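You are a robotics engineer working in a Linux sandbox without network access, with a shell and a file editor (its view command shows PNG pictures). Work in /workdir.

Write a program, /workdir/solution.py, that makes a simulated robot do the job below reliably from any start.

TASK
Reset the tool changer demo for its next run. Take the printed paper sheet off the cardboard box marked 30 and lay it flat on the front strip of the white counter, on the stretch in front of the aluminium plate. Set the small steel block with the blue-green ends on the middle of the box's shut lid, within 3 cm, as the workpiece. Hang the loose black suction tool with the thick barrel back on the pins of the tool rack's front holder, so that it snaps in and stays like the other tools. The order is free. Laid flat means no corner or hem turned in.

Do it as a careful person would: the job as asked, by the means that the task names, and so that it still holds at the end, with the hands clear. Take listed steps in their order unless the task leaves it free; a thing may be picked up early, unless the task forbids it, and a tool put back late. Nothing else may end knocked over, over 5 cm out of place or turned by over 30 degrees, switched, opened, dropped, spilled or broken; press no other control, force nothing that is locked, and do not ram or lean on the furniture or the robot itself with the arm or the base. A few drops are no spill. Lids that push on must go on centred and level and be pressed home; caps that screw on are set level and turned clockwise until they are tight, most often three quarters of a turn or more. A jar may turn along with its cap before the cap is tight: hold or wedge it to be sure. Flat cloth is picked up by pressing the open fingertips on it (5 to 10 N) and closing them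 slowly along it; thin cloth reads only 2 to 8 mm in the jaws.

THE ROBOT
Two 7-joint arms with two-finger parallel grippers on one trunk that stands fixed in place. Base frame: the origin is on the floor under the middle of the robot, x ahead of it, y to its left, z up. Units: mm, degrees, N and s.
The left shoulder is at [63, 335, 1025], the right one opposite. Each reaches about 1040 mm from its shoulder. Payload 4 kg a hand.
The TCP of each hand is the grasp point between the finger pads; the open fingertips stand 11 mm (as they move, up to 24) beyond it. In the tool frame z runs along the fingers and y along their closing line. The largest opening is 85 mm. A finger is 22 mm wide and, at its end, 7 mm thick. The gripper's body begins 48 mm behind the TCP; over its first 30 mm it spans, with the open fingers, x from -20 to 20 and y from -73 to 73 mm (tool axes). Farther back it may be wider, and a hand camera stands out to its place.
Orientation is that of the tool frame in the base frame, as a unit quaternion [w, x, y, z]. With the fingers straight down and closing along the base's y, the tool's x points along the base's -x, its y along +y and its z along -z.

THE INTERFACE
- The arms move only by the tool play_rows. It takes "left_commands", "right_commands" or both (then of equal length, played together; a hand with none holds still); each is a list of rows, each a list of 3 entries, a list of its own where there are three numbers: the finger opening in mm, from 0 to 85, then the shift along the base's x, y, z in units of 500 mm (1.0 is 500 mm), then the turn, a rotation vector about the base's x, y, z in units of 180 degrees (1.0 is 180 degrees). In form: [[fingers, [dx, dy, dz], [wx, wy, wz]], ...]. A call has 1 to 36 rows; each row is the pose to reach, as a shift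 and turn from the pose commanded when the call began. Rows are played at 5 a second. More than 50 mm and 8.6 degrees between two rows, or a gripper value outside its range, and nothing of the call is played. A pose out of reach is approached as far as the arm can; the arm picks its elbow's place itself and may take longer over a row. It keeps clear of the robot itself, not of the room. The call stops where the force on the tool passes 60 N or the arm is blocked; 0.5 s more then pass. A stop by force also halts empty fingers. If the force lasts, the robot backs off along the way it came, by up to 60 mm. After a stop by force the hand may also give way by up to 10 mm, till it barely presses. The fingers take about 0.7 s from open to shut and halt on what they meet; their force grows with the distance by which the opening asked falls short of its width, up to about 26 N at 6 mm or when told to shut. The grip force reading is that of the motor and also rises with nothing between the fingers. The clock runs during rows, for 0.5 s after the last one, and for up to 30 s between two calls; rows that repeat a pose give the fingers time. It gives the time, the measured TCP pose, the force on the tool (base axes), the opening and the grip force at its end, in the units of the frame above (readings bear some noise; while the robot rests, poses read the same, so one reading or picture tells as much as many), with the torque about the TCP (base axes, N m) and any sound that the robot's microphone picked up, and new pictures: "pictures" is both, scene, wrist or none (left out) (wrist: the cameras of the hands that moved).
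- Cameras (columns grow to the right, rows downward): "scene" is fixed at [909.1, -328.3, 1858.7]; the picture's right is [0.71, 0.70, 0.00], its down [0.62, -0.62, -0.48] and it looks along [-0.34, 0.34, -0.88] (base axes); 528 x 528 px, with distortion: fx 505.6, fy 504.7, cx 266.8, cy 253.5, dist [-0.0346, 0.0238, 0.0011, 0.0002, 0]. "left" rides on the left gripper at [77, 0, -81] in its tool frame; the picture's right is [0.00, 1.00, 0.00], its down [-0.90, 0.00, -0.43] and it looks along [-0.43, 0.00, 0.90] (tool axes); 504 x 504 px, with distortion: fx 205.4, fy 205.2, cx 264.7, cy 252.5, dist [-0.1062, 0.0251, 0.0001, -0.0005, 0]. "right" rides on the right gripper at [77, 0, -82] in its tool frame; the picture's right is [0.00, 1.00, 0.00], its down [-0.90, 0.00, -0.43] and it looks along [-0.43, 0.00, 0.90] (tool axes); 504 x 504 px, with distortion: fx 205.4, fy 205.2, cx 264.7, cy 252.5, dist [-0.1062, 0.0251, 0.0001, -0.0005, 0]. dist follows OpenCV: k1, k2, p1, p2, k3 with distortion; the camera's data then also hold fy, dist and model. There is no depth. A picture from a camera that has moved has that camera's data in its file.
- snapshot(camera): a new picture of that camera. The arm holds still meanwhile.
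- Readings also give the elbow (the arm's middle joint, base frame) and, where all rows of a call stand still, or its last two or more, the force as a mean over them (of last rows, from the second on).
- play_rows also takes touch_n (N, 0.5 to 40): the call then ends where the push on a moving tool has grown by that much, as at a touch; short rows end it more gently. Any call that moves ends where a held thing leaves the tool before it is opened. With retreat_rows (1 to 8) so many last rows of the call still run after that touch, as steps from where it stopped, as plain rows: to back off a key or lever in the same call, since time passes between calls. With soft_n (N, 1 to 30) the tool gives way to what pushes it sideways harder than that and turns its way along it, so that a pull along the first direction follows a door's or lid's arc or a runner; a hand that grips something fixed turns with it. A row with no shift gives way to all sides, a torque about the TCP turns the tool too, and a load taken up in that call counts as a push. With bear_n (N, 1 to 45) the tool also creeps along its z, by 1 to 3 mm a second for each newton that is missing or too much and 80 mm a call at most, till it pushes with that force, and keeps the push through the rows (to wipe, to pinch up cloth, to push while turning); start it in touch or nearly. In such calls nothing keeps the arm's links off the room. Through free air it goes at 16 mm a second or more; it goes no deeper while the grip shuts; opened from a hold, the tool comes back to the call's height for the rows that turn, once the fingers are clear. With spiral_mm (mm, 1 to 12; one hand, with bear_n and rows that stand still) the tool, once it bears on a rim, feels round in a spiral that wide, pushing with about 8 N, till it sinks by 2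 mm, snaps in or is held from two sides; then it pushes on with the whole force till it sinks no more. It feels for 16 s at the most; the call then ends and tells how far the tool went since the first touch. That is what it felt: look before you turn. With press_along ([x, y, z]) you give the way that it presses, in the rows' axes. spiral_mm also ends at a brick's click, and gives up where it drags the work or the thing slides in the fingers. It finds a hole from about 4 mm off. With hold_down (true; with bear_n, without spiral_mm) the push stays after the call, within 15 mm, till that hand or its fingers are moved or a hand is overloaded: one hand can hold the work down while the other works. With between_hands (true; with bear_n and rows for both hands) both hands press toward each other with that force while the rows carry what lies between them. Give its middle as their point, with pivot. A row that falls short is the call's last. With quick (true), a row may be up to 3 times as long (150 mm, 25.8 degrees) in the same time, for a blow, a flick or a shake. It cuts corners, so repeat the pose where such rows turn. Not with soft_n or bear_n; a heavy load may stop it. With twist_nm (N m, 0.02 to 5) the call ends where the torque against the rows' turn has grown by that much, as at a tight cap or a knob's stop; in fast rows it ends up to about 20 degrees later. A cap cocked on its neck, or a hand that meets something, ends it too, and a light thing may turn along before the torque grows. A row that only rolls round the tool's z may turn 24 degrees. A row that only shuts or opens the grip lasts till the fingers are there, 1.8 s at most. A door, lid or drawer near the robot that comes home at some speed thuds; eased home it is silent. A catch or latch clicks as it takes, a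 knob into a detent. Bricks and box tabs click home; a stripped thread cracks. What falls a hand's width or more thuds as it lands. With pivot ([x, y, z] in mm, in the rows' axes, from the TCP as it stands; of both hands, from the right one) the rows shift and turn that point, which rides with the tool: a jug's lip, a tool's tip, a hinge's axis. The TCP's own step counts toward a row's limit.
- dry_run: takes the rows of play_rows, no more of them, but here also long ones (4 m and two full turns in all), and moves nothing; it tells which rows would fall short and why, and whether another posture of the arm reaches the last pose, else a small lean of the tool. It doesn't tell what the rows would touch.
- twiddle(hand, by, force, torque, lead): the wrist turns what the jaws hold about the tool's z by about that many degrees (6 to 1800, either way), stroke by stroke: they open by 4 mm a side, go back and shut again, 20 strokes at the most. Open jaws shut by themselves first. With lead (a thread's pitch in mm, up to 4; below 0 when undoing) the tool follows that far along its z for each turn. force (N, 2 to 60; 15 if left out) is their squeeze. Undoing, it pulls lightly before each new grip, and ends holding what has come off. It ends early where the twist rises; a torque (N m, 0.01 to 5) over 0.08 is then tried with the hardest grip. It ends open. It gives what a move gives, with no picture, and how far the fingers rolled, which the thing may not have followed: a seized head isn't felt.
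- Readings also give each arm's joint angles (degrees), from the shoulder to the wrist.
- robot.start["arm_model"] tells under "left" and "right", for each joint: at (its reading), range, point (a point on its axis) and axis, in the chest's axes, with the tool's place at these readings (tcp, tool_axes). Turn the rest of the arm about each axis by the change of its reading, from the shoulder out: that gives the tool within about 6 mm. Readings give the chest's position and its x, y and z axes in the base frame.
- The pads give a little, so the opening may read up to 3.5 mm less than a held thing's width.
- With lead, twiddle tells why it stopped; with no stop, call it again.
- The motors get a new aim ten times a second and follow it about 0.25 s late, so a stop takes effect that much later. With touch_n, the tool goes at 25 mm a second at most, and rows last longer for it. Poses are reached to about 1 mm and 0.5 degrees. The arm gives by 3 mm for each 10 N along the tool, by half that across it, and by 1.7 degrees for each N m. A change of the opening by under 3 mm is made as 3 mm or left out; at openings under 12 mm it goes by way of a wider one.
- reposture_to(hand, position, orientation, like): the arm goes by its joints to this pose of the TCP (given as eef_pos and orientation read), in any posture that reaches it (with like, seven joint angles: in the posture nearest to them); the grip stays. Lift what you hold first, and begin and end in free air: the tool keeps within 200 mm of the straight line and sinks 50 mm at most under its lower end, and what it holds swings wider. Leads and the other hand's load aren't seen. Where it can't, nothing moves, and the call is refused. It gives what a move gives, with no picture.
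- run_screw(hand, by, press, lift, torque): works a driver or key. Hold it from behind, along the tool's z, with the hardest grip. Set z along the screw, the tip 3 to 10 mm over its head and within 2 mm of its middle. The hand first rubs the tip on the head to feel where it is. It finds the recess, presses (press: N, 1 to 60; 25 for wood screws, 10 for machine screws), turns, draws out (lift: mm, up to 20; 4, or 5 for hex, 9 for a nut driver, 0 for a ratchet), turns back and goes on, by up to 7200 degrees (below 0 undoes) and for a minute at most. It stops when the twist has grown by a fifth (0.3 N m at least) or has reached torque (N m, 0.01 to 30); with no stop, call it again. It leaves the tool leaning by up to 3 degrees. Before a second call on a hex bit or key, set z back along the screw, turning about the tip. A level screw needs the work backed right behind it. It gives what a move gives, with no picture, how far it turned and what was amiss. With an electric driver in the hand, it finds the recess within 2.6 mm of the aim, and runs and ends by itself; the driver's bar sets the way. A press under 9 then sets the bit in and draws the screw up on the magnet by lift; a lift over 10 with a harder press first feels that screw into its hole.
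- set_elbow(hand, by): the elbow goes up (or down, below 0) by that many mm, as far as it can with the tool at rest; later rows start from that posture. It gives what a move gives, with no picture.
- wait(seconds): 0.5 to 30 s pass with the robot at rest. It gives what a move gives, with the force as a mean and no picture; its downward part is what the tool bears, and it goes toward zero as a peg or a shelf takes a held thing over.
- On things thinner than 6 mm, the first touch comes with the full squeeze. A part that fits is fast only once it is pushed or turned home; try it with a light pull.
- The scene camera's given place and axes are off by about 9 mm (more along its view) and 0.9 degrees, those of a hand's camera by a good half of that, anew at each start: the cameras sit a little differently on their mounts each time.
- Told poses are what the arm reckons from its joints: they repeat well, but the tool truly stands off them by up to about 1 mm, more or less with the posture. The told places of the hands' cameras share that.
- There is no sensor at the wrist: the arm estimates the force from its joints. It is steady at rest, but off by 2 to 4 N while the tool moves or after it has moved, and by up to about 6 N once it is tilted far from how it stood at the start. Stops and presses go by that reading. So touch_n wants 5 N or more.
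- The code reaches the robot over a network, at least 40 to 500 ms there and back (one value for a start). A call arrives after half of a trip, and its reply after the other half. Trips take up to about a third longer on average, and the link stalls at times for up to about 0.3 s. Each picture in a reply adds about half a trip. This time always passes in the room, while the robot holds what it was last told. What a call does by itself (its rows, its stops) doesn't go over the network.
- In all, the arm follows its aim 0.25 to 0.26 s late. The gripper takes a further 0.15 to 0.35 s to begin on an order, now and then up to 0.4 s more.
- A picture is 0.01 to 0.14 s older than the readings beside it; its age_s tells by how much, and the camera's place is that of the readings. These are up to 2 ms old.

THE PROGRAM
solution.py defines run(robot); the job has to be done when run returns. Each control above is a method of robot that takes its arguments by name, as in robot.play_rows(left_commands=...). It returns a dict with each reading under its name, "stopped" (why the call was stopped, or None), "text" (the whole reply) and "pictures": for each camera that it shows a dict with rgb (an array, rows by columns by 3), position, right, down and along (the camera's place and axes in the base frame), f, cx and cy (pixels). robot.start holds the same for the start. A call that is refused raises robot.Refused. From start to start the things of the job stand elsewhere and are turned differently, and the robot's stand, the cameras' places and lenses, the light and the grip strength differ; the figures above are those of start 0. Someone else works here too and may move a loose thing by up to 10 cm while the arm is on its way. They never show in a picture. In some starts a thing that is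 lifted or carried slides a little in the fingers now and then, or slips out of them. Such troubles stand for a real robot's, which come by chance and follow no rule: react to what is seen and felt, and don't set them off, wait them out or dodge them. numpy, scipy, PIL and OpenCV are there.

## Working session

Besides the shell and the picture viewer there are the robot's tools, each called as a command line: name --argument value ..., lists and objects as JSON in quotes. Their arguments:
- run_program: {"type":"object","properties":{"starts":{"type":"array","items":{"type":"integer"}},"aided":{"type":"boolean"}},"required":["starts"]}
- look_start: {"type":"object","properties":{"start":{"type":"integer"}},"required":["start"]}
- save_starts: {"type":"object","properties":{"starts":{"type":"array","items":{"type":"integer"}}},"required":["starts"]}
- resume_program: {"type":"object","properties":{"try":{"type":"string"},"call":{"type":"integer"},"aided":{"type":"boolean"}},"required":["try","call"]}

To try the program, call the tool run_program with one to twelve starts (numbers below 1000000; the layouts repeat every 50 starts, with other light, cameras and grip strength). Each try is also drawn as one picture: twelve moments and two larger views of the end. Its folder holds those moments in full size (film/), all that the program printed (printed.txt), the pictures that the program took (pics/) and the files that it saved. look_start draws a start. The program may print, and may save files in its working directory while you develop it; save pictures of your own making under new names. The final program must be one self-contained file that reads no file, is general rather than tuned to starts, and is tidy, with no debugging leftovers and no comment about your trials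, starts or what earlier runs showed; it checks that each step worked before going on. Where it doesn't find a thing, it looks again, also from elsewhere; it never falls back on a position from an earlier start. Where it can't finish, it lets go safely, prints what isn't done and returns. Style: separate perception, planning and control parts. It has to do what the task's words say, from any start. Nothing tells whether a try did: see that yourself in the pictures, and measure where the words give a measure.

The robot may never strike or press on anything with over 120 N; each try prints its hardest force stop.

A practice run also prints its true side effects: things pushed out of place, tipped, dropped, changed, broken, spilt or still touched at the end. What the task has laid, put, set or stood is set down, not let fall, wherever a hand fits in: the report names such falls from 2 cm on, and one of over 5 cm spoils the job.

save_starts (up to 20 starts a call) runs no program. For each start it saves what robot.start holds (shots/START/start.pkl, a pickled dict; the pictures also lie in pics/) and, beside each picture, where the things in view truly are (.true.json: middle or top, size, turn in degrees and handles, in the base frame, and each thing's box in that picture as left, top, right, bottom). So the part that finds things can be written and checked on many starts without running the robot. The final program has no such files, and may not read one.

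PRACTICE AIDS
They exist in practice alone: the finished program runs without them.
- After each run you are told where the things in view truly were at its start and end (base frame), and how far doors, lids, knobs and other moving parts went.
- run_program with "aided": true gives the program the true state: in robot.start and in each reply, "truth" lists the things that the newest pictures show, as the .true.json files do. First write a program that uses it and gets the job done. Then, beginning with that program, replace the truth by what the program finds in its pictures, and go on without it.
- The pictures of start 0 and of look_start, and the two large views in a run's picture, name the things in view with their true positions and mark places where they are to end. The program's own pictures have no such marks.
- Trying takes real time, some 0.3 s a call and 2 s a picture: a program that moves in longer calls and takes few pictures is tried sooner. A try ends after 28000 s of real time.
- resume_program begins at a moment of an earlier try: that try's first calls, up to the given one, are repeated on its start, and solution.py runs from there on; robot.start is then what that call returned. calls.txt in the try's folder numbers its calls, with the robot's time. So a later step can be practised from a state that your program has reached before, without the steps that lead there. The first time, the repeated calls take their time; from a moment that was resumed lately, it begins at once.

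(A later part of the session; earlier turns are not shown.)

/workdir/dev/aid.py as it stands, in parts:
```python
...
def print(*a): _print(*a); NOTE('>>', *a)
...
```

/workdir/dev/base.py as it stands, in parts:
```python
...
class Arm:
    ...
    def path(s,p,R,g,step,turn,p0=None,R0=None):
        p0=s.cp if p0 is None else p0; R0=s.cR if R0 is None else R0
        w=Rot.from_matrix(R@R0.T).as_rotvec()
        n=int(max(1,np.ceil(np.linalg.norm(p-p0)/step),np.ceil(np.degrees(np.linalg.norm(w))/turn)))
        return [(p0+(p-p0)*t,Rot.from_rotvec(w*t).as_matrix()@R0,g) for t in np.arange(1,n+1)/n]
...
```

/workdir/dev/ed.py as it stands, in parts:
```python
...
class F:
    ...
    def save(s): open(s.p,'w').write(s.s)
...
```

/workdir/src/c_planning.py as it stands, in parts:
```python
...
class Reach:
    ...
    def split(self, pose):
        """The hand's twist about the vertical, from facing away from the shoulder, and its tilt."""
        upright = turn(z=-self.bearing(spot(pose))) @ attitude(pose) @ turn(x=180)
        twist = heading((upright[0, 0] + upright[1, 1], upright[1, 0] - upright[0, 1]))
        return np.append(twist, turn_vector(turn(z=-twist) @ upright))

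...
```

View /tmp/m1.png

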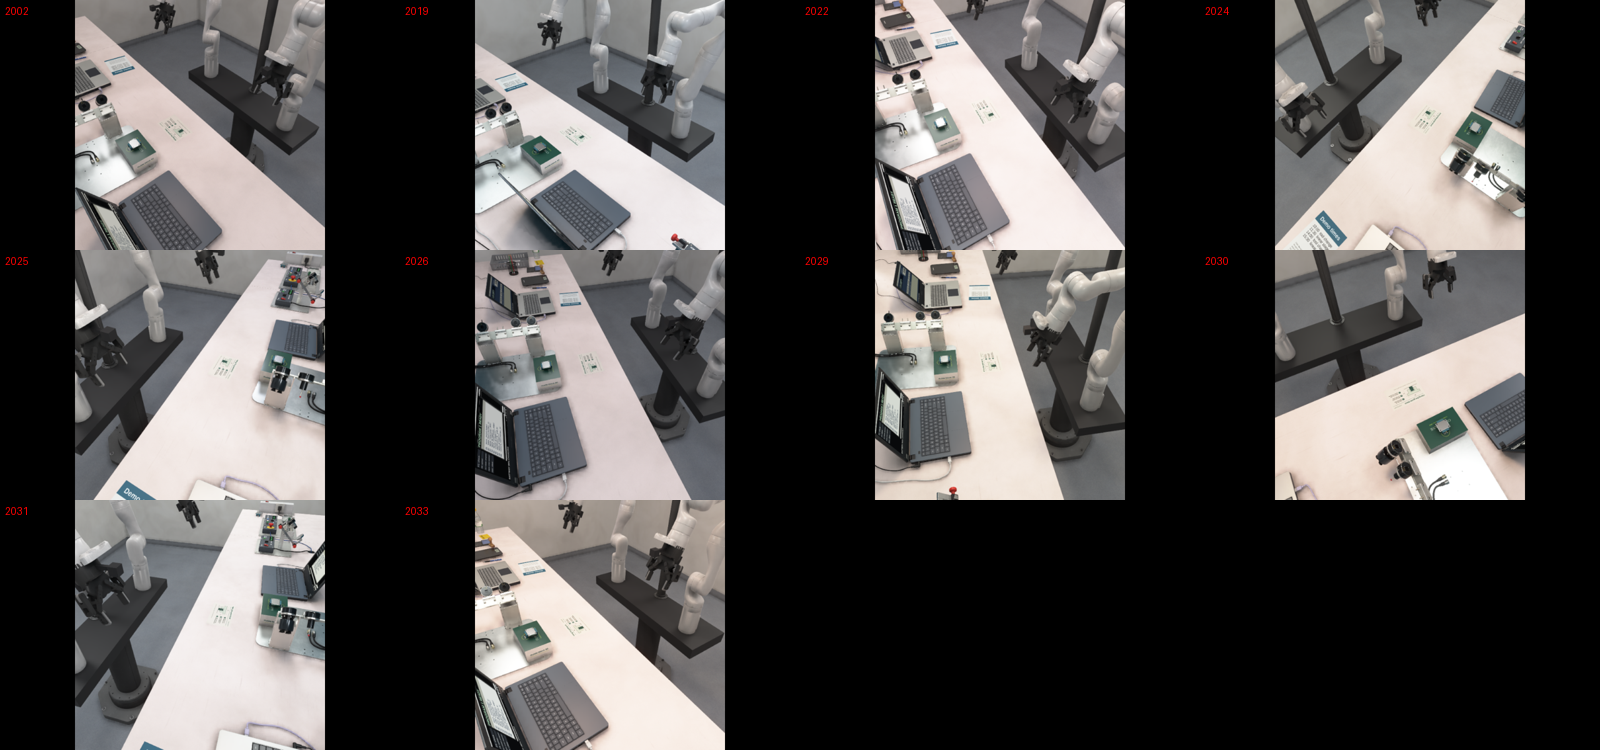

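```bash
cd /workdir && cat > dev/ends.py <<'E'
from PIL import Image, ImageDraw
import glob,os,sys
ds=sorted(glob.glob('runs/%s_start*'%sys.argv[1]))
def sheet(pick,box,out):
    M=Image.new('RGB',(320*5,320*((len(ds)+4)//5)))
    for i,d in enumerate(ds):
        fs=sorted(glob.glob(d+'/pics/*.png'))
        t=Image.open(fs[pick]).convert('RGB').crop(box).resize((320,320),Image.LANCZOS)
        ImageDraw.Draw(t).text((5,5),d[-4:]+' '+os.path.basename(fs[pick]),fill=(255,0,0))
        M.paste(t,((i%5)*320,(i//5)*320))
    M.save(out)
sheet(-1,(110,110,410,410),'/tmp/m_tool.png')
sheet(-2,(165,150,365,350),'/tmp/m_block.png')
sheet(-3,(165,150,365,350),'/tmp/m_sheet.png')
E
python3 dev/ends.py 034; for d in runs/034_start*; do echo $d $(grep -c -i -E "snap|click" $d/calls.txt) $(grep -c -i -E "thud" $d/calls.txt); done; head -5 runs/034_start2033/calls.txt; grep -n -i "left the tool" runs/034_start2033/calls.txt
```

```text
runs/034_start2002 31 0
runs/034_start2019 33 0
runs/034_start2022 32 0
runs/034_start2024 31 0
runs/034_start2025 31 0
runs/034_start2026 35 0
runs/034_start2029 31 0
runs/034_start2030 34 0
runs/034_start2031 34 0
runs/034_start2033 37 0
1 1.1 s play_rows
2 8.8 s reposture_to
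3 9.2 s dry_run
4 12.4 s play_rows
5 12.7 s snapshot
```

View /tmp/m_tool.png

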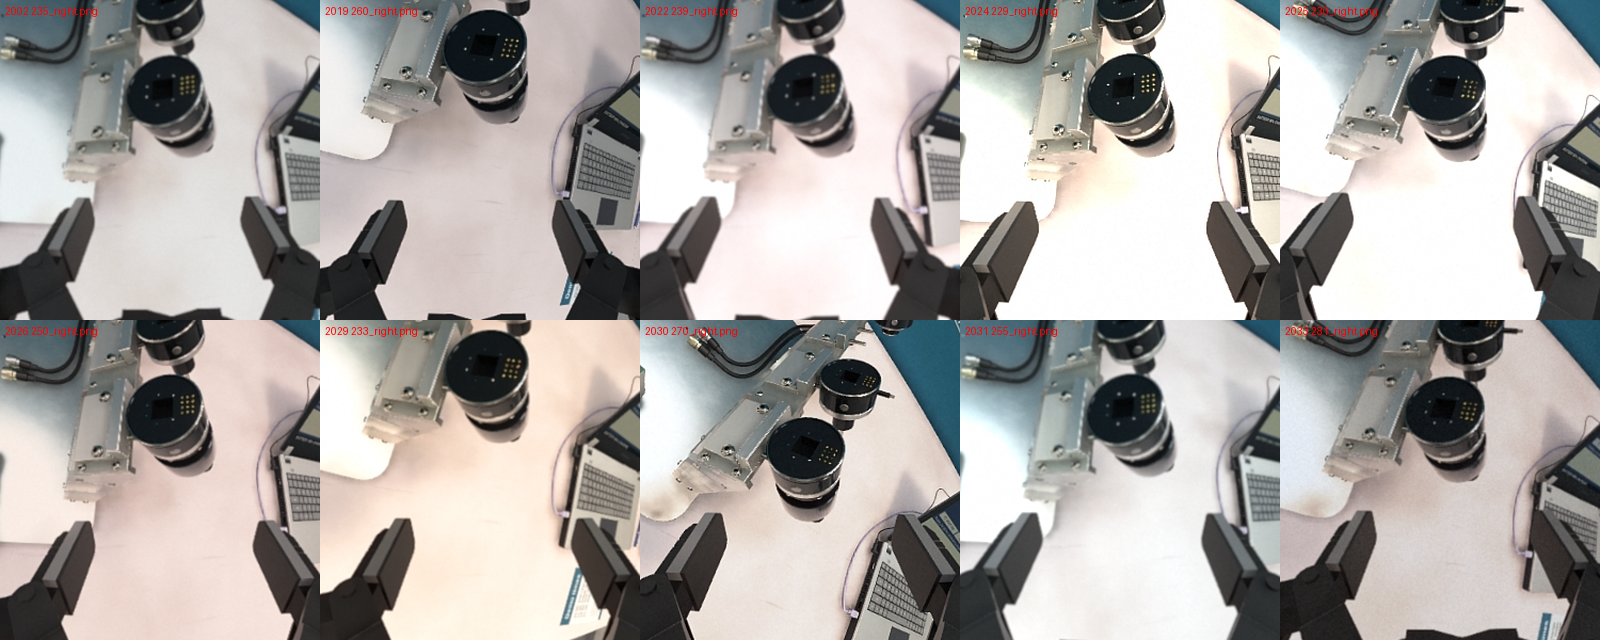

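View /tmp/m_block.png

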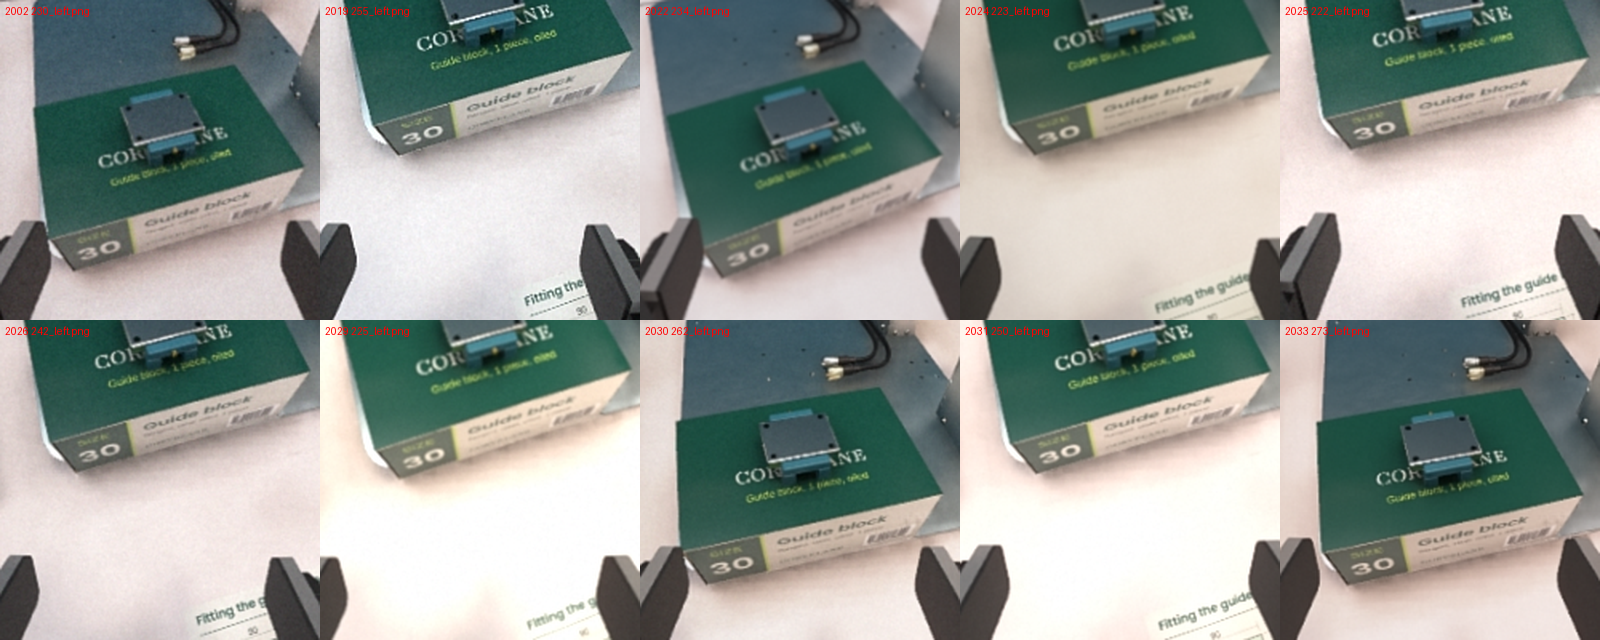

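```bash
cd /workdir && python3 - <<'E'
from PIL import Image, ImageDraw
import glob,os
for st,lo,hi in ((2033,8,26),(2031,8,20)):
    fs=sorted(glob.glob('runs/034_start%d/pics/*.png'%st))
    print([os.path.basename(f) for f in fs])
    fs=fs[lo:hi]
    M=Image.new('RGB',(260*6,260*((len(fs)+5)//6)))
    for i,f in enumerate(fs):
        t=Image.open(f).convert('RGB').crop((90,70,440,420)).resize((260,260),Image.LANCZOS)
        ImageDraw.Draw(t).text((5,5),os.path.basename(f),fill=(255,0,0))
        M.paste(t,((i%6)*260,(i//6)*260))
    M.save('/tmp/m_%d.png'%st)
E
grep -v -E "s (play_rows|dry_run|snapshot|reposture_to)$" runs/034_start2033/calls.txt
```

```text
['000_left.png', '000_right.png', '000_scene.png', '006_left.png', '013_right.png', '020_right.png', '023_right.png', '027_right.png', '030_right.png', '034_right.png', '041_left.png', '044_left.png', '048_left.png', '064_left.png', '067_left.png', '097_left.png', '100_left.png', '109_right.png', '116_left.png', '129_left.png', '132_left.png', '136_left.png', '149_left.png', '152_left.png', '157_left.png', '184_left.png', '192_right.png', '195_right.png', '200_right.png', '225_right.png', '229_right.png', '232_right.png', '236_right.png', '239_right.png', '241_right.png', '251_right.png', '262_right.png', '270_left.png', '273_left.png', '281_right.png']
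['000_left.png', '000_right.png', '000_scene.png', '006_left.png', '013_right.png', '020_right.png', '023_right.png', '027_right.png', '030_right.png', '034_right.png', '040_left.png', '043_left.png', '047_left.png', '061_left.png', '065_left.png', '095_left.png', '098_left.png', '104_right.png', '108_right.png', '125_left.png', '131_right.png', '136_right.png', '170_left.png', '175_right.png', '179_right.png', '183_right.png', '207_right.png', '211_right.png', '214_right.png', '218_right.png', '221_right.png', '223_right.png', '230_right.png', '241_right.png', '247_left.png', '250_left.png', '255_right.png']
```

View /tmp/m_2033.png

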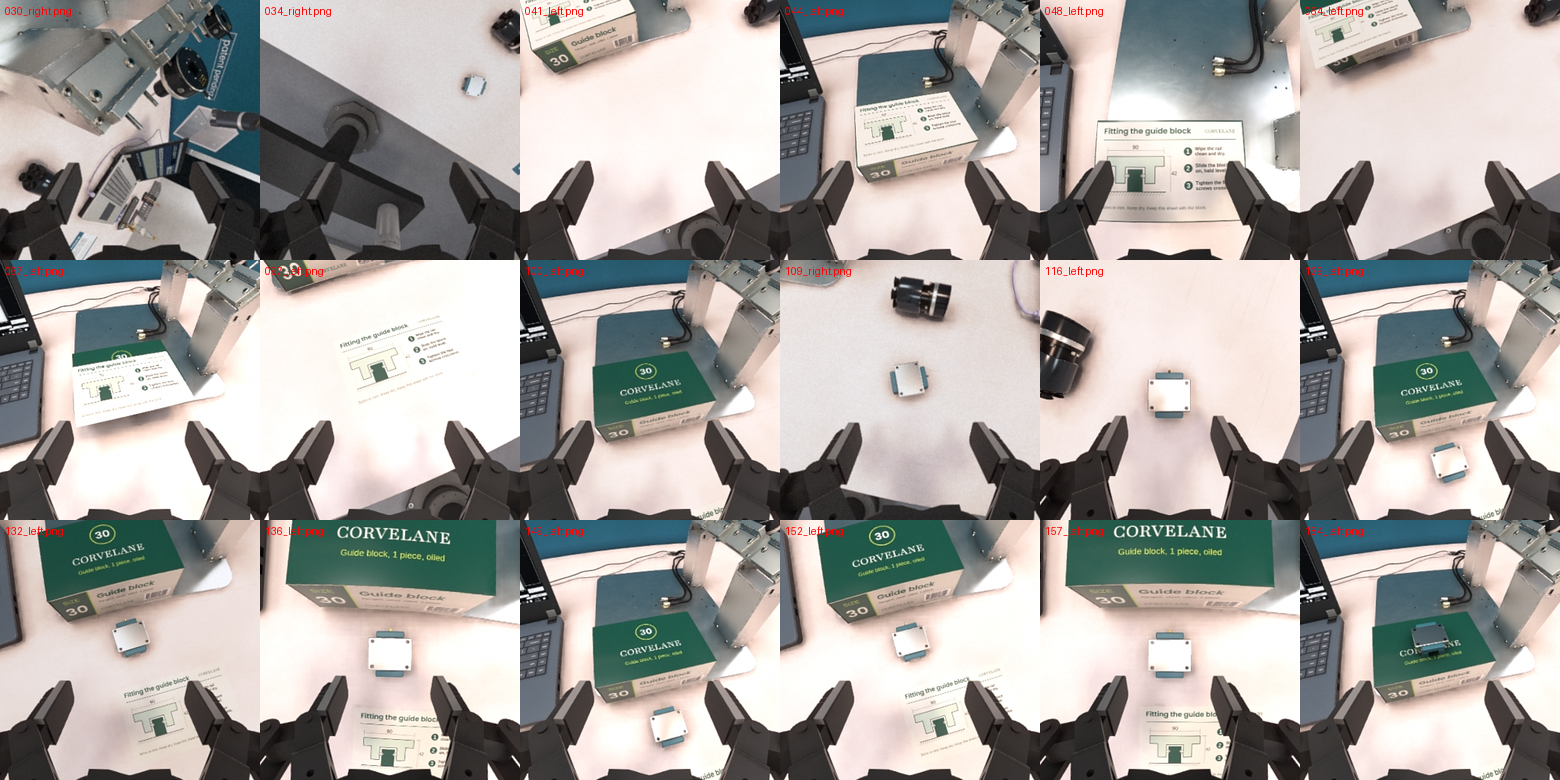

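View /tmp/m_2031.png

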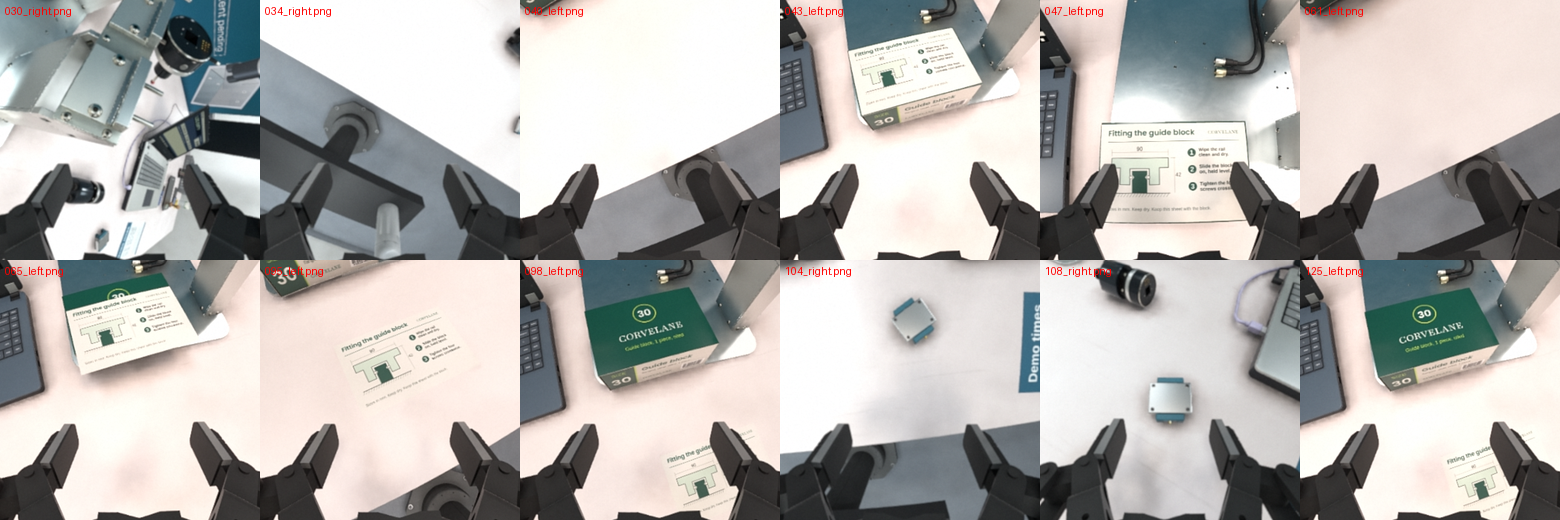

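run_program --starts '[2035,2036,2038,2040,2041,2044,2045,2046,2047,2049]'

```text
start 2035: the program ran to its end; ended at 742 s after 422 calls; force stops 0; side effects: sample small tipped; picture: runs/035_start2035/film.png
truly, at the start (base frame, mm): printed paper sheet middle [745.0, 95.0, 918.0], its own corners [[691.0, 177.0, 918.0], [692.0, 13.0, 920.0], [799.0, 13.0, 918.0], [798.0, 178.0, 919.0]], 100% lying open; counter front strip top [505.0, 120.0, 850.0], turned -90.0 degrees; small sample block middle [518.0, -168.0, 859.0], turned 161.0 degrees; box top top [746.0, 95.0, 918.0], turned -90.0 degrees; front tool holder middle [773.0, -90.0, 1028.0], turned 87.0 degrees
truly, at the end (base frame, mm): printed paper sheet middle [516.0, 49.0, 850.0], its own corners [[463.0, 132.0, 850.0], [463.0, -33.0, 852.0], [570.0, -33.0, 850.0], [570.0, 132.0, 851.0]], 100% lying open; counter front strip top [505.0, 120.0, 850.0], turned -90.0 degrees; small sample block middle [661.0, 113.0, 868.0], turned -135.0 degrees; box top top [745.0, 95.0, 918.0], turned -90.0 degrees; front tool holder middle [773.0, -90.0, 1028.0], turned 87.0 degrees; grey laptop network plug middle [695.0, -477.0, 862.0], turned 1.0 degrees; demo flyer middle [485.0, -680.0, 850.0], its own corners [[400.0, -777.0, 850.0], [547.0, -792.0, 850.0], [569.0, -583.0, 850.0], [422.0, -568.0, 850.0]], 100% lying open; grey laptop ctrl key middle [722.0, -512.0, 873.0], slid to -0.0 (shut 0.0, open 2.0)
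truly, parts that move: white cardboard box lid turns from 0 (shut) to 165 (open) degrees: -0 at the start, -0 to -0 on the way, -0 at the end; grey laptop ctrl key slides from 0 (shut) to 2 (open) mm: -0 at the start, -0 to -0 on the way, -0 at the end; grey laptop caps key slides from 0 (shut) to 2 (open) mm: -0 at the start, -0 to -0 on the way, -0 at the end; dark laptop right key slides from 0 (shut) to 2 (open) mm: -0 at the start, -0 to -0 on the way, -0 at the end; dark laptop down key slides from 0 (shut) to 2 (open) mm: -0 at the start, -0 to -0 on the way, -0 at the end; dark laptop up key slides from 0 (shut) to 2 (open) mm: -0 at the start, -0 to -0 on the way, -0 at the end; dark laptop end key slides from 0 (shut) to 2 (open) mm: -0 at the start, -0 to -0 on the way, -0 at the end; dark laptop left key slides from 0 (shut) to 2 (open) mm: -0 at the start, -0 to -0 on the way, -0 at the end
Setback: the block is not in the fingers.
Setback: stopped in row 4 (left hand): the held thing left the tool; the commanded pose is now the measured one.
Setback: stopped in row 25 (right hand): the held thing left the tool; the commanded pose is now the measured one.
Setback: stopped in row 4 (left hand): the held thing left the tool; the commanded pose is now the measured one.
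Setback: stopped in row 10 (left hand): the held thing left the tool; the commanded pose is now the measured one.
Setback: no hand can take the block where it lies.
Setback: no hand can take the block where it lies.
Setback: no hand can take the block where it lies.
Setback: no hand can take the block where it lies.
Setback: no hand can take the block where it lies.
Setback: no hand can take the block where it lies.
Setback: no hand can take the block where it lies.
Setback: no hand can take the block where it lies.
Setback: no hand can take the block where it lies.
Setback: no hand can take the block where it lies.
Setback: no hand can take the block where it lies.
Setback: no hand can take the block where it lies.
Setback: no hand can take the block where it lies.
Setback: no hand can take the block where it lies.
Setback: no hand can take the block where it lies.
Setback: no hand can take the block where it lies.
Done: the sheet is laid flat on the counter's front strip
Not done: the block is set on the middle of the box's lid
Done: the suction tool is snapped onto the rack's front holder

start 2036: the program ran to its end; ended at 404 s after 212 calls; force stops 0; side effects: none; picture: runs/035_start2036/film.png
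truly, at the start (base frame, mm): printed paper sheet middle [795.0, 95.0, 918.0], its own corners [[741.0, 177.0, 918.0], [742.0, 13.0, 920.0], [849.0, 13.0, 918.0], [848.0, 178.0, 919.0]], 100% lying open; counter front strip top [555.0, 120.0, 850.0], turned -90.0 degrees; small sample block middle [615.0, -299.0, 859.0], turned 179.0 degrees; box top top [796.0, 95.0, 918.0], turned -90.0 degrees; front tool holder middle [823.0, -90.0, 1028.0], turned 87.0 degrees
truly, at the end (base frame, mm): printed paper sheet middle [567.0, 50.0, 850.0], its own corners [[513.0, 133.0, 850.0], [513.0, -32.0, 852.0], [620.0, -32.0, 850.0], [620.0, 133.0, 851.0]], 100% lying open; counter front strip top [555.0, 120.0, 850.0], turned -90.0 degrees; small sample block middle [797.0, 96.0, 927.0], turned 0.0 degrees; box top top [795.0, 95.0, 918.0], turned -90.0 degrees; front tool holder middle [823.0, -90.0, 1028.0], turned 87.0 degrees; demo flyer middle [535.0, -680.0, 850.0], its own corners [[450.0, -777.0, 850.0], [597.0, -792.0, 850.0], [619.0, -583.0, 850.0], [472.0, -568.0, 850.0]], 100% lying open
truly, parts that move: white cardboard box lid turns from 0 (shut) to 165 (open) degrees: -0 at the start, -0 to -0 on the way, -0 at the end; grey laptop ctrl key slides from 0 (shut) to 2 (open) mm: -0 at the start, -0 to -0 on the way, -0 at the end; grey laptop caps key slides from 0 (shut) to 2 (open) mm: -0 at the start, -0 to -0 on the way, -0 at the end; dark laptop right key slides from 0 (shut) to 2 (open) mm: -0 at the start, -0 to -0 on the way, -0 at the end; dark laptop down key slides from 0 (shut) to 2 (open) mm: -0 at the start, -0 to -0 on the way, -0 at the end; dark laptop up key slides from 0 (shut) to 2 (open) mm: -0 at the start, -0 to -0 on the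 way, -0 at the end; dark laptop end key slides from 0 (shut) to 2 (open) mm: -0 at the start, -0 to -0 on the way, -0 at the end; dark laptop left key slides from 0 (shut) to 2 (open) mm: -0 at the start, -0 to -0 on the way, -0 at the end
Setback: the block is no longer where it was.
Done: the sheet is laid flat on the counter's front strip
Done: the block is set on the middle of the box's lid
Done: the suction tool is snapped onto the rack's front holder

start 2038: the program ran to its end; ended at 363 s after 194 calls; force stops 0; side effects: none; picture: runs/035_start2038/film.png
truly, at the start (base frame, mm): printed paper sheet middle [845.0, 145.0, 918.0], its own corners [[791.0, 228.0, 918.0], [792.0, 63.0, 920.0], [899.0, 63.0, 918.0], [898.0, 228.0, 919.0]], 100% lying open; counter front strip top [605.0, 170.0, 850.0], turned -90.0 degrees; small sample block middle [575.0, -146.0, 859.0], turned -64.0 degrees; box top top [846.0, 145.0, 918.0], turned -90.0 degrees; front tool holder middle [873.0, -40.0, 1028.0], turned 87.0 degrees
truly, at the end (base frame, mm): printed paper sheet middle [617.0, 100.0, 850.0], its own corners [[564.0, 183.0, 850.0], [563.0, 18.0, 853.0], [670.0, 17.0, 850.0], [671.0, 182.0, 851.0]], 100% lying open; counter front strip top [605.0, 170.0, 850.0], turned -90.0 degrees; small sample block middle [845.0, 146.0, 927.0], turned 0.0 degrees; box top top [845.0, 145.0, 918.0], turned -90.0 degrees; front tool holder middle [873.0, -40.0, 1028.0], turned 87.0 degrees; demo flyer middle [585.0, -630.0, 850.0], its own corners [[500.0, -727.0, 850.0], [648.0, -742.0, 850.0], [670.0, -533.0, 850.0], [522.0, -518.0, 850.0]], 100% lying open
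truly, parts that move: white cardboard box lid turns from 0 (shut) to 165 (open) degrees: -0 at the start, -0 to -0 on the way, -0 at the end; grey laptop ctrl key slides from 0 (shut) to 2 (open) mm: -0 at the start, -0 to -0 on the way, -0 at the end; grey laptop shift key slides from 0 (shut) to 2 (open) mm: -0 at the start, -0 to -0 on the way, -0 at the end; grey laptop caps key slides from 0 (shut) to 2 (open) mm: -0 at the start, -0 to -0 on the way, -0 at the end; dark laptop right key slides from 0 (shut) to 2 (open) mm: -0 at the start, -0 to -0 on the way, -0 at the end; dark laptop down key slides from 0 (shut) to 2 (open) mm: -0 at the start, -0 to -0 on the way, -0 at the end; dark laptop end key slides from 0 (shut) to 2 (open) mm: -0 at the start, -0 to -0 on the way, -0 at the end; dark laptop up key slides from 0 (shut) to 2 (open) mm: -0 at the start, -0 to -0 on the way, -0 at the end
Done: the sheet is laid flat on the counter's front strip
Done: the block is set on the middle of the box's lid
Done: the suction tool is snapped onto the rack's front holder

start 2040: the program ran to its end; ended at 376 s after 214 calls; force stops 0; side effects: none; picture: runs/035_start2040/film.png
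truly, at the start (base frame, mm): printed paper sheet middle [795.0, 45.0, 918.0], its own corners [[741.0, 127.0, 918.0], [742.0, -37.0, 920.0], [849.0, -37.0, 918.0], [848.0, 128.0, 919.0]], 100% lying open; counter front strip top [555.0, 70.0, 850.0], turned -90.0 degrees; small sample block middle [561.0, -458.0, 859.0], turned 18.0 degrees; box top top [796.0, 45.0, 918.0], turned -90.0 degrees; front tool holder middle [823.0, -140.0, 1028.0], turned 87.0 degrees
truly, at the end (base frame, mm): printed paper sheet middle [567.0, -1.0, 850.0], its own corners [[512.0, 81.0, 850.0], [514.0, -84.0, 852.0], [621.0, -83.0, 850.0], [619.0, 82.0, 851.0]], 100% lying open; counter front strip top [555.0, 70.0, 850.0], turned -90.0 degrees; small sample block middle [795.0, 45.0, 927.0], turned 15.0 degrees; box top top [795.0, 45.0, 918.0], turned -90.0 degrees; front tool holder middle [823.0, -140.0, 1028.0], turned 87.0 degrees
truly, parts that move: white cardboard box lid turns from 0 (shut) to 165 (open) degrees: -0 at the start, -0 to -0 on the way, -0 at the end; grey laptop ctrl key slides from 0 (shut) to 2 (open) mm: -0 at the start, -0 to -0 on the way, -0 at the end; grey laptop caps key slides from 0 (shut) to 2 (open) mm: -0 at the start, -0 to -0 on the way, -0 at the end; grey laptop grave key slides from 0 (shut) to 2 (open) mm: -0 at the start, -0 to -0 on the way, -0 at the end; dark laptop right key slides from 0 (shut) to 2 (open) mm: -0 at the start, -0 to -0 on the way, -0 at the end; dark laptop down key slides from 0 (shut) to 2 (open) mm: -0 at the start, -0 to -0 on the way, -0 at the end; dark laptop end key slides from 0 (shut) to 2 (open) mm: -0 at the start, -0 to -0 on the way, -0 at the end; dark laptop up key slides from 0 (shut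) to 2 (open) mm: -0 at the start, -0 to -0 on the way, -0 at the end
Setback: the block is not in the fingers.
Done: the sheet is laid flat on the counter's front strip
Done: the block is set on the middle of the box's lid
Done: the suction tool is snapped onto the rack's front holder

start 2041: the program ran to its end; ended at 389 s after 201 calls; force stops 0; side effects: none; picture: runs/035_start2041/film.png
truly, at the start (base frame, mm): printed paper sheet middle [795.0, 145.0, 918.0], its own corners [[741.0, 228.0, 918.0], [742.0, 63.0, 920.0], [849.0, 63.0, 918.0], [848.0, 228.0, 919.0]], 100% lying open; counter front strip top [555.0, 170.0, 850.0], turned -90.0 degrees; small sample block middle [619.0, -226.0, 859.0], turned -164.0 degrees; box top top [796.0, 145.0, 918.0], turned -90.0 degrees; front tool holder middle [823.0, -40.0, 1028.0], turned 87.0 degrees
truly, at the end (base frame, mm): printed paper sheet middle [569.0, 101.0, 850.0], its own corners [[514.0, 183.0, 850.0], [516.0, 18.0, 852.0], [623.0, 19.0, 850.0], [621.0, 184.0, 851.0]], 100% lying open; counter front strip top [555.0, 170.0, 850.0], turned -90.0 degrees; small sample block middle [794.0, 145.0, 927.0], turned -165.0 degrees; box top top [795.0, 145.0, 918.0], turned -90.0 degrees; front tool holder middle [823.0, -40.0, 1028.0], turned 87.0 degrees; demo flyer middle [535.0, -630.0, 850.0], its own corners [[450.0, -727.0, 850.0], [598.0, -742.0, 850.0], [620.0, -533.0, 850.0], [472.0, -518.0, 850.0]], 100% lying open
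truly, parts that move: white cardboard box lid turns from 0 (shut) to 165 (open) degrees: -0 at the start, -0 to -0 on the way, -0 at the end; grey laptop ctrl key slides from 0 (shut) to 2 (open) mm: -0 at the start, -0 to -0 on the way, -0 at the end; dark laptop right key slides from 0 (shut) to 2 (open) mm: -0 at the start, -0 to -0 on the way, -0 at the end; dark laptop down key slides from 0 (shut) to 2 (open) mm: -0 at the start, -0 to -0 on the way, -0 at the end; dark laptop end key slides from 0 (shut) to 2 (open) mm: -0 at the start, -0 to -0 on the way, -0 at the end; dark laptop up key slides from 0 (shut) to 2 (open) mm: -0 at the start, -0 to -0 on the way, -0 at the end; dark laptop left key slides from 0 (shut) to 2 (open) mm: -0 at the start, -0 to -0 on the way, -0 at the end; dark laptop pgdn key slides from 0 (shut) to 2 (open) mm: -0 at the start, -0 to -0 on the way, -0 at the end
Done: the sheet is laid flat on the counter's front strip
Done: the block is set on the middle of the box's lid
Done: the suction tool is snapped onto the rack's front holder

start 2044: the program ran to its end; ended at 458 s after 233 calls; force stops 0; side effects: none; picture: runs/035_start2044/film.png
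truly, at the start (base frame, mm): printed paper sheet middle [795.0, 45.0, 918.0], its own corners [[741.0, 128.0, 918.0], [742.0, -37.0, 920.0], [849.0, -37.0, 918.0], [848.0, 128.0, 919.0]], 100% lying open; counter front strip top [555.0, 70.0, 850.0], turned -90.0 degrees; small sample block middle [481.0, -440.0, 859.0], turned -59.0 degrees; box top top [796.0, 45.0, 918.0], turned -90.0 degrees; front tool holder middle [823.0, -140.0, 1028.0], turned 87.0 degrees
truly, at the end (base frame, mm): printed paper sheet middle [567.0, 0.0, 850.0], its own corners [[514.0, 82.0, 850.0], [514.0, -83.0, 852.0], [621.0, -82.0, 850.0], [621.0, 83.0, 851.0]], 100% lying open; counter front strip top [555.0, 70.0, 850.0], turned -90.0 degrees; small sample block middle [795.0, 45.0, 927.0], turned 0.0 degrees; box top top [795.0, 45.0, 918.0], turned -90.0 degrees; front tool holder middle [823.0, -140.0, 1028.0], turned 87.0 degrees
truly, parts that move: white cardboard box lid turns from 0 (shut) to 165 (open) degrees: -0 at the start, -0 to -0 on the way, -0 at the end; grey laptop ctrl key slides from 0 (shut) to 2 (open) mm: -0 at the start, -0 to -0 on the way, -0 at the end; grey laptop caps key slides from 0 (shut) to 2 (open) mm: -0 at the start, -0 to -0 on the way, -0 at the end; dark laptop right key slides from 0 (shut) to 2 (open) mm: -0 at the start, -0 to -0 on the way, -0 at the end; dark laptop down key slides from 0 (shut) to 2 (open) mm: -0 at the start, -0 to -0 on the way, -0 at the end; dark laptop end key slides from 0 (shut) to 2 (open) mm: -0 at the start, -0 to -0 on the way, -0 at the end; dark laptop up key slides from 0 (shut) to 2 (open) mm: -0 at the start, -0 to -0 on the way, -0 at the end; dark laptop left key slides from 0 (shut)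 to 2 (open) mm: -0 at the start, -0 to -0 on the way, -0 at the end
Setback: stopped in row 11 (right hand): the held thing left the tool; the commanded pose is now the measured one.
Setback: stopped in row 28 (left hand): the held thing left the tool; the commanded pose is now the measured one.
Done: the sheet is laid flat on the counter's front strip
Done: the block is set on the middle of the box's lid
Done: the suction tool is snapped onto the rack's front holder

start 2045: the program ran to its end; ended at 367 s after 202 calls; force stops 0; side effects: none; picture: runs/035_start2045/film.png
truly, at the start (base frame, mm): printed paper sheet middle [795.0, 95.0, 918.0], its own corners [[741.0, 177.0, 918.0], [742.0, 13.0, 920.0], [849.0, 13.0, 918.0], [848.0, 178.0, 919.0]], 100% lying open; counter front strip top [555.0, 120.0, 850.0], turned -90.0 degrees; small sample block middle [544.0, -386.0, 859.0], turned -153.0 degrees; box top top [796.0, 95.0, 918.0], turned -90.0 degrees; front tool holder middle [823.0, -90.0, 1028.0], turned 87.0 degrees
truly, at the end (base frame, mm): printed paper sheet middle [567.0, 49.0, 850.0], its own corners [[513.0, 132.0, 850.0], [513.0, -33.0, 852.0], [620.0, -33.0, 850.0], [620.0, 132.0, 851.0]], 100% lying open; counter front strip top [555.0, 120.0, 850.0], turned -90.0 degrees; small sample block middle [796.0, 96.0, 927.0], turned -180.0 degrees; box top top [795.0, 95.0, 918.0], turned -90.0 degrees; front tool holder middle [823.0, -90.0, 1028.0], turned 87.0 degrees; demo flyer middle [535.0, -680.0, 850.0], its own corners [[450.0, -777.0, 850.0], [597.0, -792.0, 850.0], [619.0, -583.0, 850.0], [472.0, -568.0, 850.0]], 100% lying open
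truly, parts that move: white cardboard box lid turns from 0 (shut) to 165 (open) degrees: -0 at the start, -0 to -0 on the way, -0 at the end; grey laptop ctrl key slides from 0 (shut) to 2 (open) mm: -0 at the start, -0 to -0 on the way, -0 at the end; grey laptop caps key slides from 0 (shut) to 2 (open) mm: -0 at the start, -0 to -0 on the way, -0 at the end; dark laptop right key slides from 0 (shut) to 2 (open) mm: -0 at the start, -0 to -0 on the way, -0 at the end; dark laptop down key slides from 0 (shut) to 2 (open) mm: -0 at the start, -0 to -0 on the way, -0 at the end; dark laptop end key slides from 0 (shut) to 2 (open) mm: -0 at the start, -0 to -0 on the way, -0 at the end; dark laptop up key slides from 0 (shut) to 2 (open) mm: -0 at the start, -0 to -0 on the way, -0 at the end; dark laptop left key slides from 0 (shut) to 2 (open) mm: -0 at the start, -0 to -0 on the way, -0 at the end
Done: the sheet is laid flat on the counter's front strip
Done: the block is set on the middle of the box's lid
Done: the suction tool is snapped onto the rack's front holder

start 2046: the program ran to its end; ended at 413 s after 200 calls; force stops 0; side effects: none; picture: runs/035_start2046/film.png
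truly, at the start (base frame, mm): printed paper sheet middle [795.0, 45.0, 918.0], its own corners [[741.0, 127.0, 918.0], [742.0, -37.0, 920.0], [849.0, -37.0, 918.0], [848.0, 128.0, 919.0]], 100% lying open; counter front strip top [555.0, 70.0, 850.0], turned -90.0 degrees; small sample block middle [479.0, -415.0, 859.0], turned -56.0 degrees; box top top [796.0, 45.0, 918.0], turned -90.0 degrees; front tool holder middle [823.0, -140.0, 1028.0], turned 87.0 degrees
truly, at the end (base frame, mm): printed paper sheet middle [571.0, -1.0, 850.0], its own corners [[518.0, 83.0, 850.0], [516.0, -82.0, 852.0], [623.0, -84.0, 850.0], [625.0, 81.0, 851.0]], 100% lying open; counter front strip top [555.0, 70.0, 850.0], turned -90.0 degrees; small sample block middle [793.0, 46.0, 927.0], turned 15.0 degrees; box top top [795.0, 45.0, 918.0], turned -90.0 degrees; front tool holder middle [823.0, -140.0, 1028.0], turned 87.0 degrees
truly, parts that move: white cardboard box lid turns from 0 (shut) to 165 (open) degrees: -0 at the start, -0 to -0 on the way, -0 at the end; dark laptop right key slides from 0 (shut) to 2 (open) mm: -0 at the start, -0 to -0 on the way, -0 at the end; grey laptop ctrl key slides from 0 (shut) to 2 (open) mm: -0 at the start, -0 to -0 on the way, -0 at the end; dark laptop down key slides from 0 (shut) to 2 (open) mm: -0 at the start, -0 to -0 on the way, -0 at the end; dark laptop up key slides from 0 (shut) to 2 (open) mm: -0 at the start, -0 to -0 on the way, -0 at the end; dark laptop end key slides from 0 (shut) to 2 (open) mm: -0 at the start, -0 to -0 on the way, -0 at the end; dark laptop left key slides from 0 (shut) to 2 (open) mm: -0 at the start, -0 to -0 on the way, -0 at the end; dark laptop shift key slides from 0 (shut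) to 2 (open) mm: -0 at the start, -0 to -0 on the way, -0 at the end
Done: the sheet is laid flat on the counter's front strip
Done: the block is set on the middle of the box's lid
Done: the suction tool is snapped onto the rack's front holder

start 2047: the program ran to its end; ended at 440 s after 256 calls; force stops 0; side effects: none; picture: runs/035_start2047/film.png
truly, at the start (base frame, mm): printed paper sheet middle [795.0, 95.0, 918.0], its own corners [[741.0, 177.0, 918.0], [742.0, 13.0, 920.0], [849.0, 13.0, 918.0], [848.0, 178.0, 919.0]], 100% lying open; counter front strip top [555.0, 120.0, 850.0], turned -90.0 degrees; small sample block middle [570.0, -299.0, 859.0], turned 175.0 degrees; box top top [796.0, 95.0, 918.0], turned -90.0 degrees; front tool holder middle [823.0, -90.0, 1028.0], turned 87.0 degrees
truly, at the end (base frame, mm): printed paper sheet middle [567.0, 51.0, 850.0], its own corners [[513.0, 133.0, 850.0], [514.0, -32.0, 852.0], [621.0, -32.0, 850.0], [620.0, 133.0, 851.0]], 100% lying open; counter front strip top [555.0, 120.0, 850.0], turned -90.0 degrees; small sample block middle [795.0, 94.0, 927.0], turned -179.0 degrees; box top top [795.0, 95.0, 918.0], turned -90.0 degrees; front tool holder middle [823.0, -90.0, 1028.0], turned 87.0 degrees; demo flyer middle [535.0, -680.0, 850.0], its own corners [[450.0, -777.0, 850.0], [597.0, -792.0, 850.0], [619.0, -583.0, 850.0], [472.0, -568.0, 850.0]], 100% lying open
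truly, parts that move: white cardboard box lid turns from 0 (shut) to 165 (open) degrees: -0 at the start, -0 to -0 on the way, -0 at the end; grey laptop ctrl key slides from 0 (shut) to 2 (open) mm: -0 at the start, -0 to -0 on the way, -0 at the end; grey laptop caps key slides from 0 (shut) to 2 (open) mm: -0 at the start, -0 to -0 on the way, -0 at the end; dark laptop right key slides from 0 (shut) to 2 (open) mm: -0 at the start, -0 to -0 on the way, -0 at the end; dark laptop down key slides from 0 (shut) to 2 (open) mm: -0 at the start, -0 to -0 on the way, -0 at the end; dark laptop end key slides from 0 (shut) to 2 (open) mm: -0 at the start, -0 to -0 on the way, -0 at the end; dark laptop up key slides from 0 (shut) to 2 (open) mm: -0 at the start, -0 to -0 on the way, -0 at the end; dark laptop left key slides from 0 (shut) to 2 (open) mm: -0 at the start, -0 to -0 on the way, -0 at the end
Setback: the block is no longer where it was.
Setback: stopped in row 27 (left hand): the held thing left the tool; the commanded pose is now the measured one.
Setback: stopped in row 10 (left hand): the held thing left the tool; the commanded pose is now the measured one.
Done: the sheet is laid flat on the counter's front strip
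Done: the block is set on the middle of the box's lid
Done: the suction tool is snapped onto the rack's front holder

start 2049: the program ran to its end; ended at 400 s after 206 calls; force stops 0; side effects: none; picture: runs/035_start2049/film.png
truly, at the start (base frame, mm): printed paper sheet middle [795.0, 95.0, 918.0], its own corners [[741.0, 178.0, 918.0], [742.0, 13.0, 920.0], [849.0, 13.0, 918.0], [848.0, 178.0, 919.0]], 100% lying open; counter front strip top [555.0, 120.0, 850.0], turned -90.0 degrees; small sample block middle [619.0, -309.0, 859.0], turned 160.0 degrees; box top top [796.0, 95.0, 918.0], turned -90.0 degrees; front tool holder middle [823.0, -90.0, 1028.0], turned 87.0 degrees
truly, at the end (base frame, mm): printed paper sheet middle [567.0, 49.0, 850.0], its own corners [[514.0, 131.0, 850.0], [514.0, -34.0, 852.0], [621.0, -33.0, 850.0], [621.0, 132.0, 851.0]], 100% lying open; counter front strip top [555.0, 120.0, 850.0], turned -90.0 degrees; small sample block middle [795.0, 96.0, 927.0], turned 180.0 degrees; box top top [795.0, 95.0, 918.0], turned -90.0 degrees; front tool holder middle [823.0, -90.0, 1028.0], turned 87.0 degrees; demo flyer middle [535.0, -680.0, 850.0], its own corners [[450.0, -777.0, 850.0], [598.0, -792.0, 850.0], [620.0, -583.0, 850.0], [472.0, -568.0, 850.0]], 100% lying open
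truly, parts that move: white cardboard box lid turns from 0 (shut) to 165 (open) degrees: -0 at the start, -0 to -0 on the way, -0 at the end; grey laptop ctrl key slides from 0 (shut) to 2 (open) mm: -0 at the start, -0 to -0 on the way, -0 at the end; dark laptop right key slides from 0 (shut) to 2 (open) mm: -0 at the start, -0 to -0 on the way, -0 at the end; dark laptop down key slides from 0 (shut) to 2 (open) mm: -0 at the start, -0 to -0 on the way, -0 at the end; dark laptop end key slides from 0 (shut) to 2 (open) mm: -0 at the start, -0 to -0 on the way, -0 at the end; dark laptop up key slides from 0 (shut) to 2 (open) mm: -0 at the start, -0 to -0 on the way, -0 at the end; dark laptop left key slides from 0 (shut) to 2 (open) mm: -0 at the start, -0 to -0 on the way, -0 at the end; dark laptop pgdn key slides from 0 (shut) to 2 (open) mm: -0 at the start, -0 to -0 on the way, -0 at the end
Done: the sheet is laid flat on the counter's front strip
Done: the block is set on the middle of the box's lid
Done: the suction tool is snapped onto the rack's front holder
```

```bash
cd /workdir && cat > dev/seq.py <<'E'
from PIL import Image, ImageDraw
import glob,os,sys
d,lo,hi=sys.argv[1],int(sys.argv[2]),int(sys.argv[3])
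fs=[f for f in sorted(glob.glob('runs/%s/pics/*.png'%d)) if lo<=int(os.path.basename(f).split('_')[0])<=hi]
M=Image.new('RGB',(260*6,260*((len(fs)+5)//6)))
for i,f in enumerate(fs):
    t=Image.open(f).convert('RGB').crop((90,70,440,420)).resize((260,260),Image.LANCZOS)
    ImageDraw.Draw(t).text((5,5),os.path.basename(f),fill=(255,0,0))
    M.paste(t,((i%6)*260,(i//6)*260))
M.save('/tmp/seq.png')
E
python3 dev/seq.py 035_start2035 90 240; ls runs/035_start2035/pics | grep png | tr '\n' ' '
```

```text
000_left.png 000_right.png 000_scene.png 006_left.png 013_right.png 020_right.png 023_right.png 027_right.png 031_right.png 034_right.png 041_left.png 044_left.png 048_left.png 062_left.png 065_left.png 095_left.png 098_left.png 104_right.png 113_right.png 126_left.png 132_right.png 142_left.png 153_left.png 161_right.png 170_right.png 185_left.png 188_left.png 192_left.png 203_left.png 206_left.png 211_left.png 223_left.png 226_left.png 234_left.png 237_left.png 245_left.png 248_left.png 255_left.png 258_left.png 266_left.png 269_left.png 277_left.png 280_left.png 287_left.png 290_left.png 298_left.png 301_left.png 309_left.png 312_left.png 319_right.png 322_right.png 327_right.png 352_right.png 355_right.png 359_right.png 363_right.png 365_right.png 367_right.png 376_right.png 387_right.png 392_left.png 395_left.png 398_left.png 406_left.png 409_left.png 416_left.png 419_left.png 427_left.png 430_left.png 437_left.png 440_left.png 448_left.png 451_left.png 458_left.png 461_left.png 468_right.png 
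```

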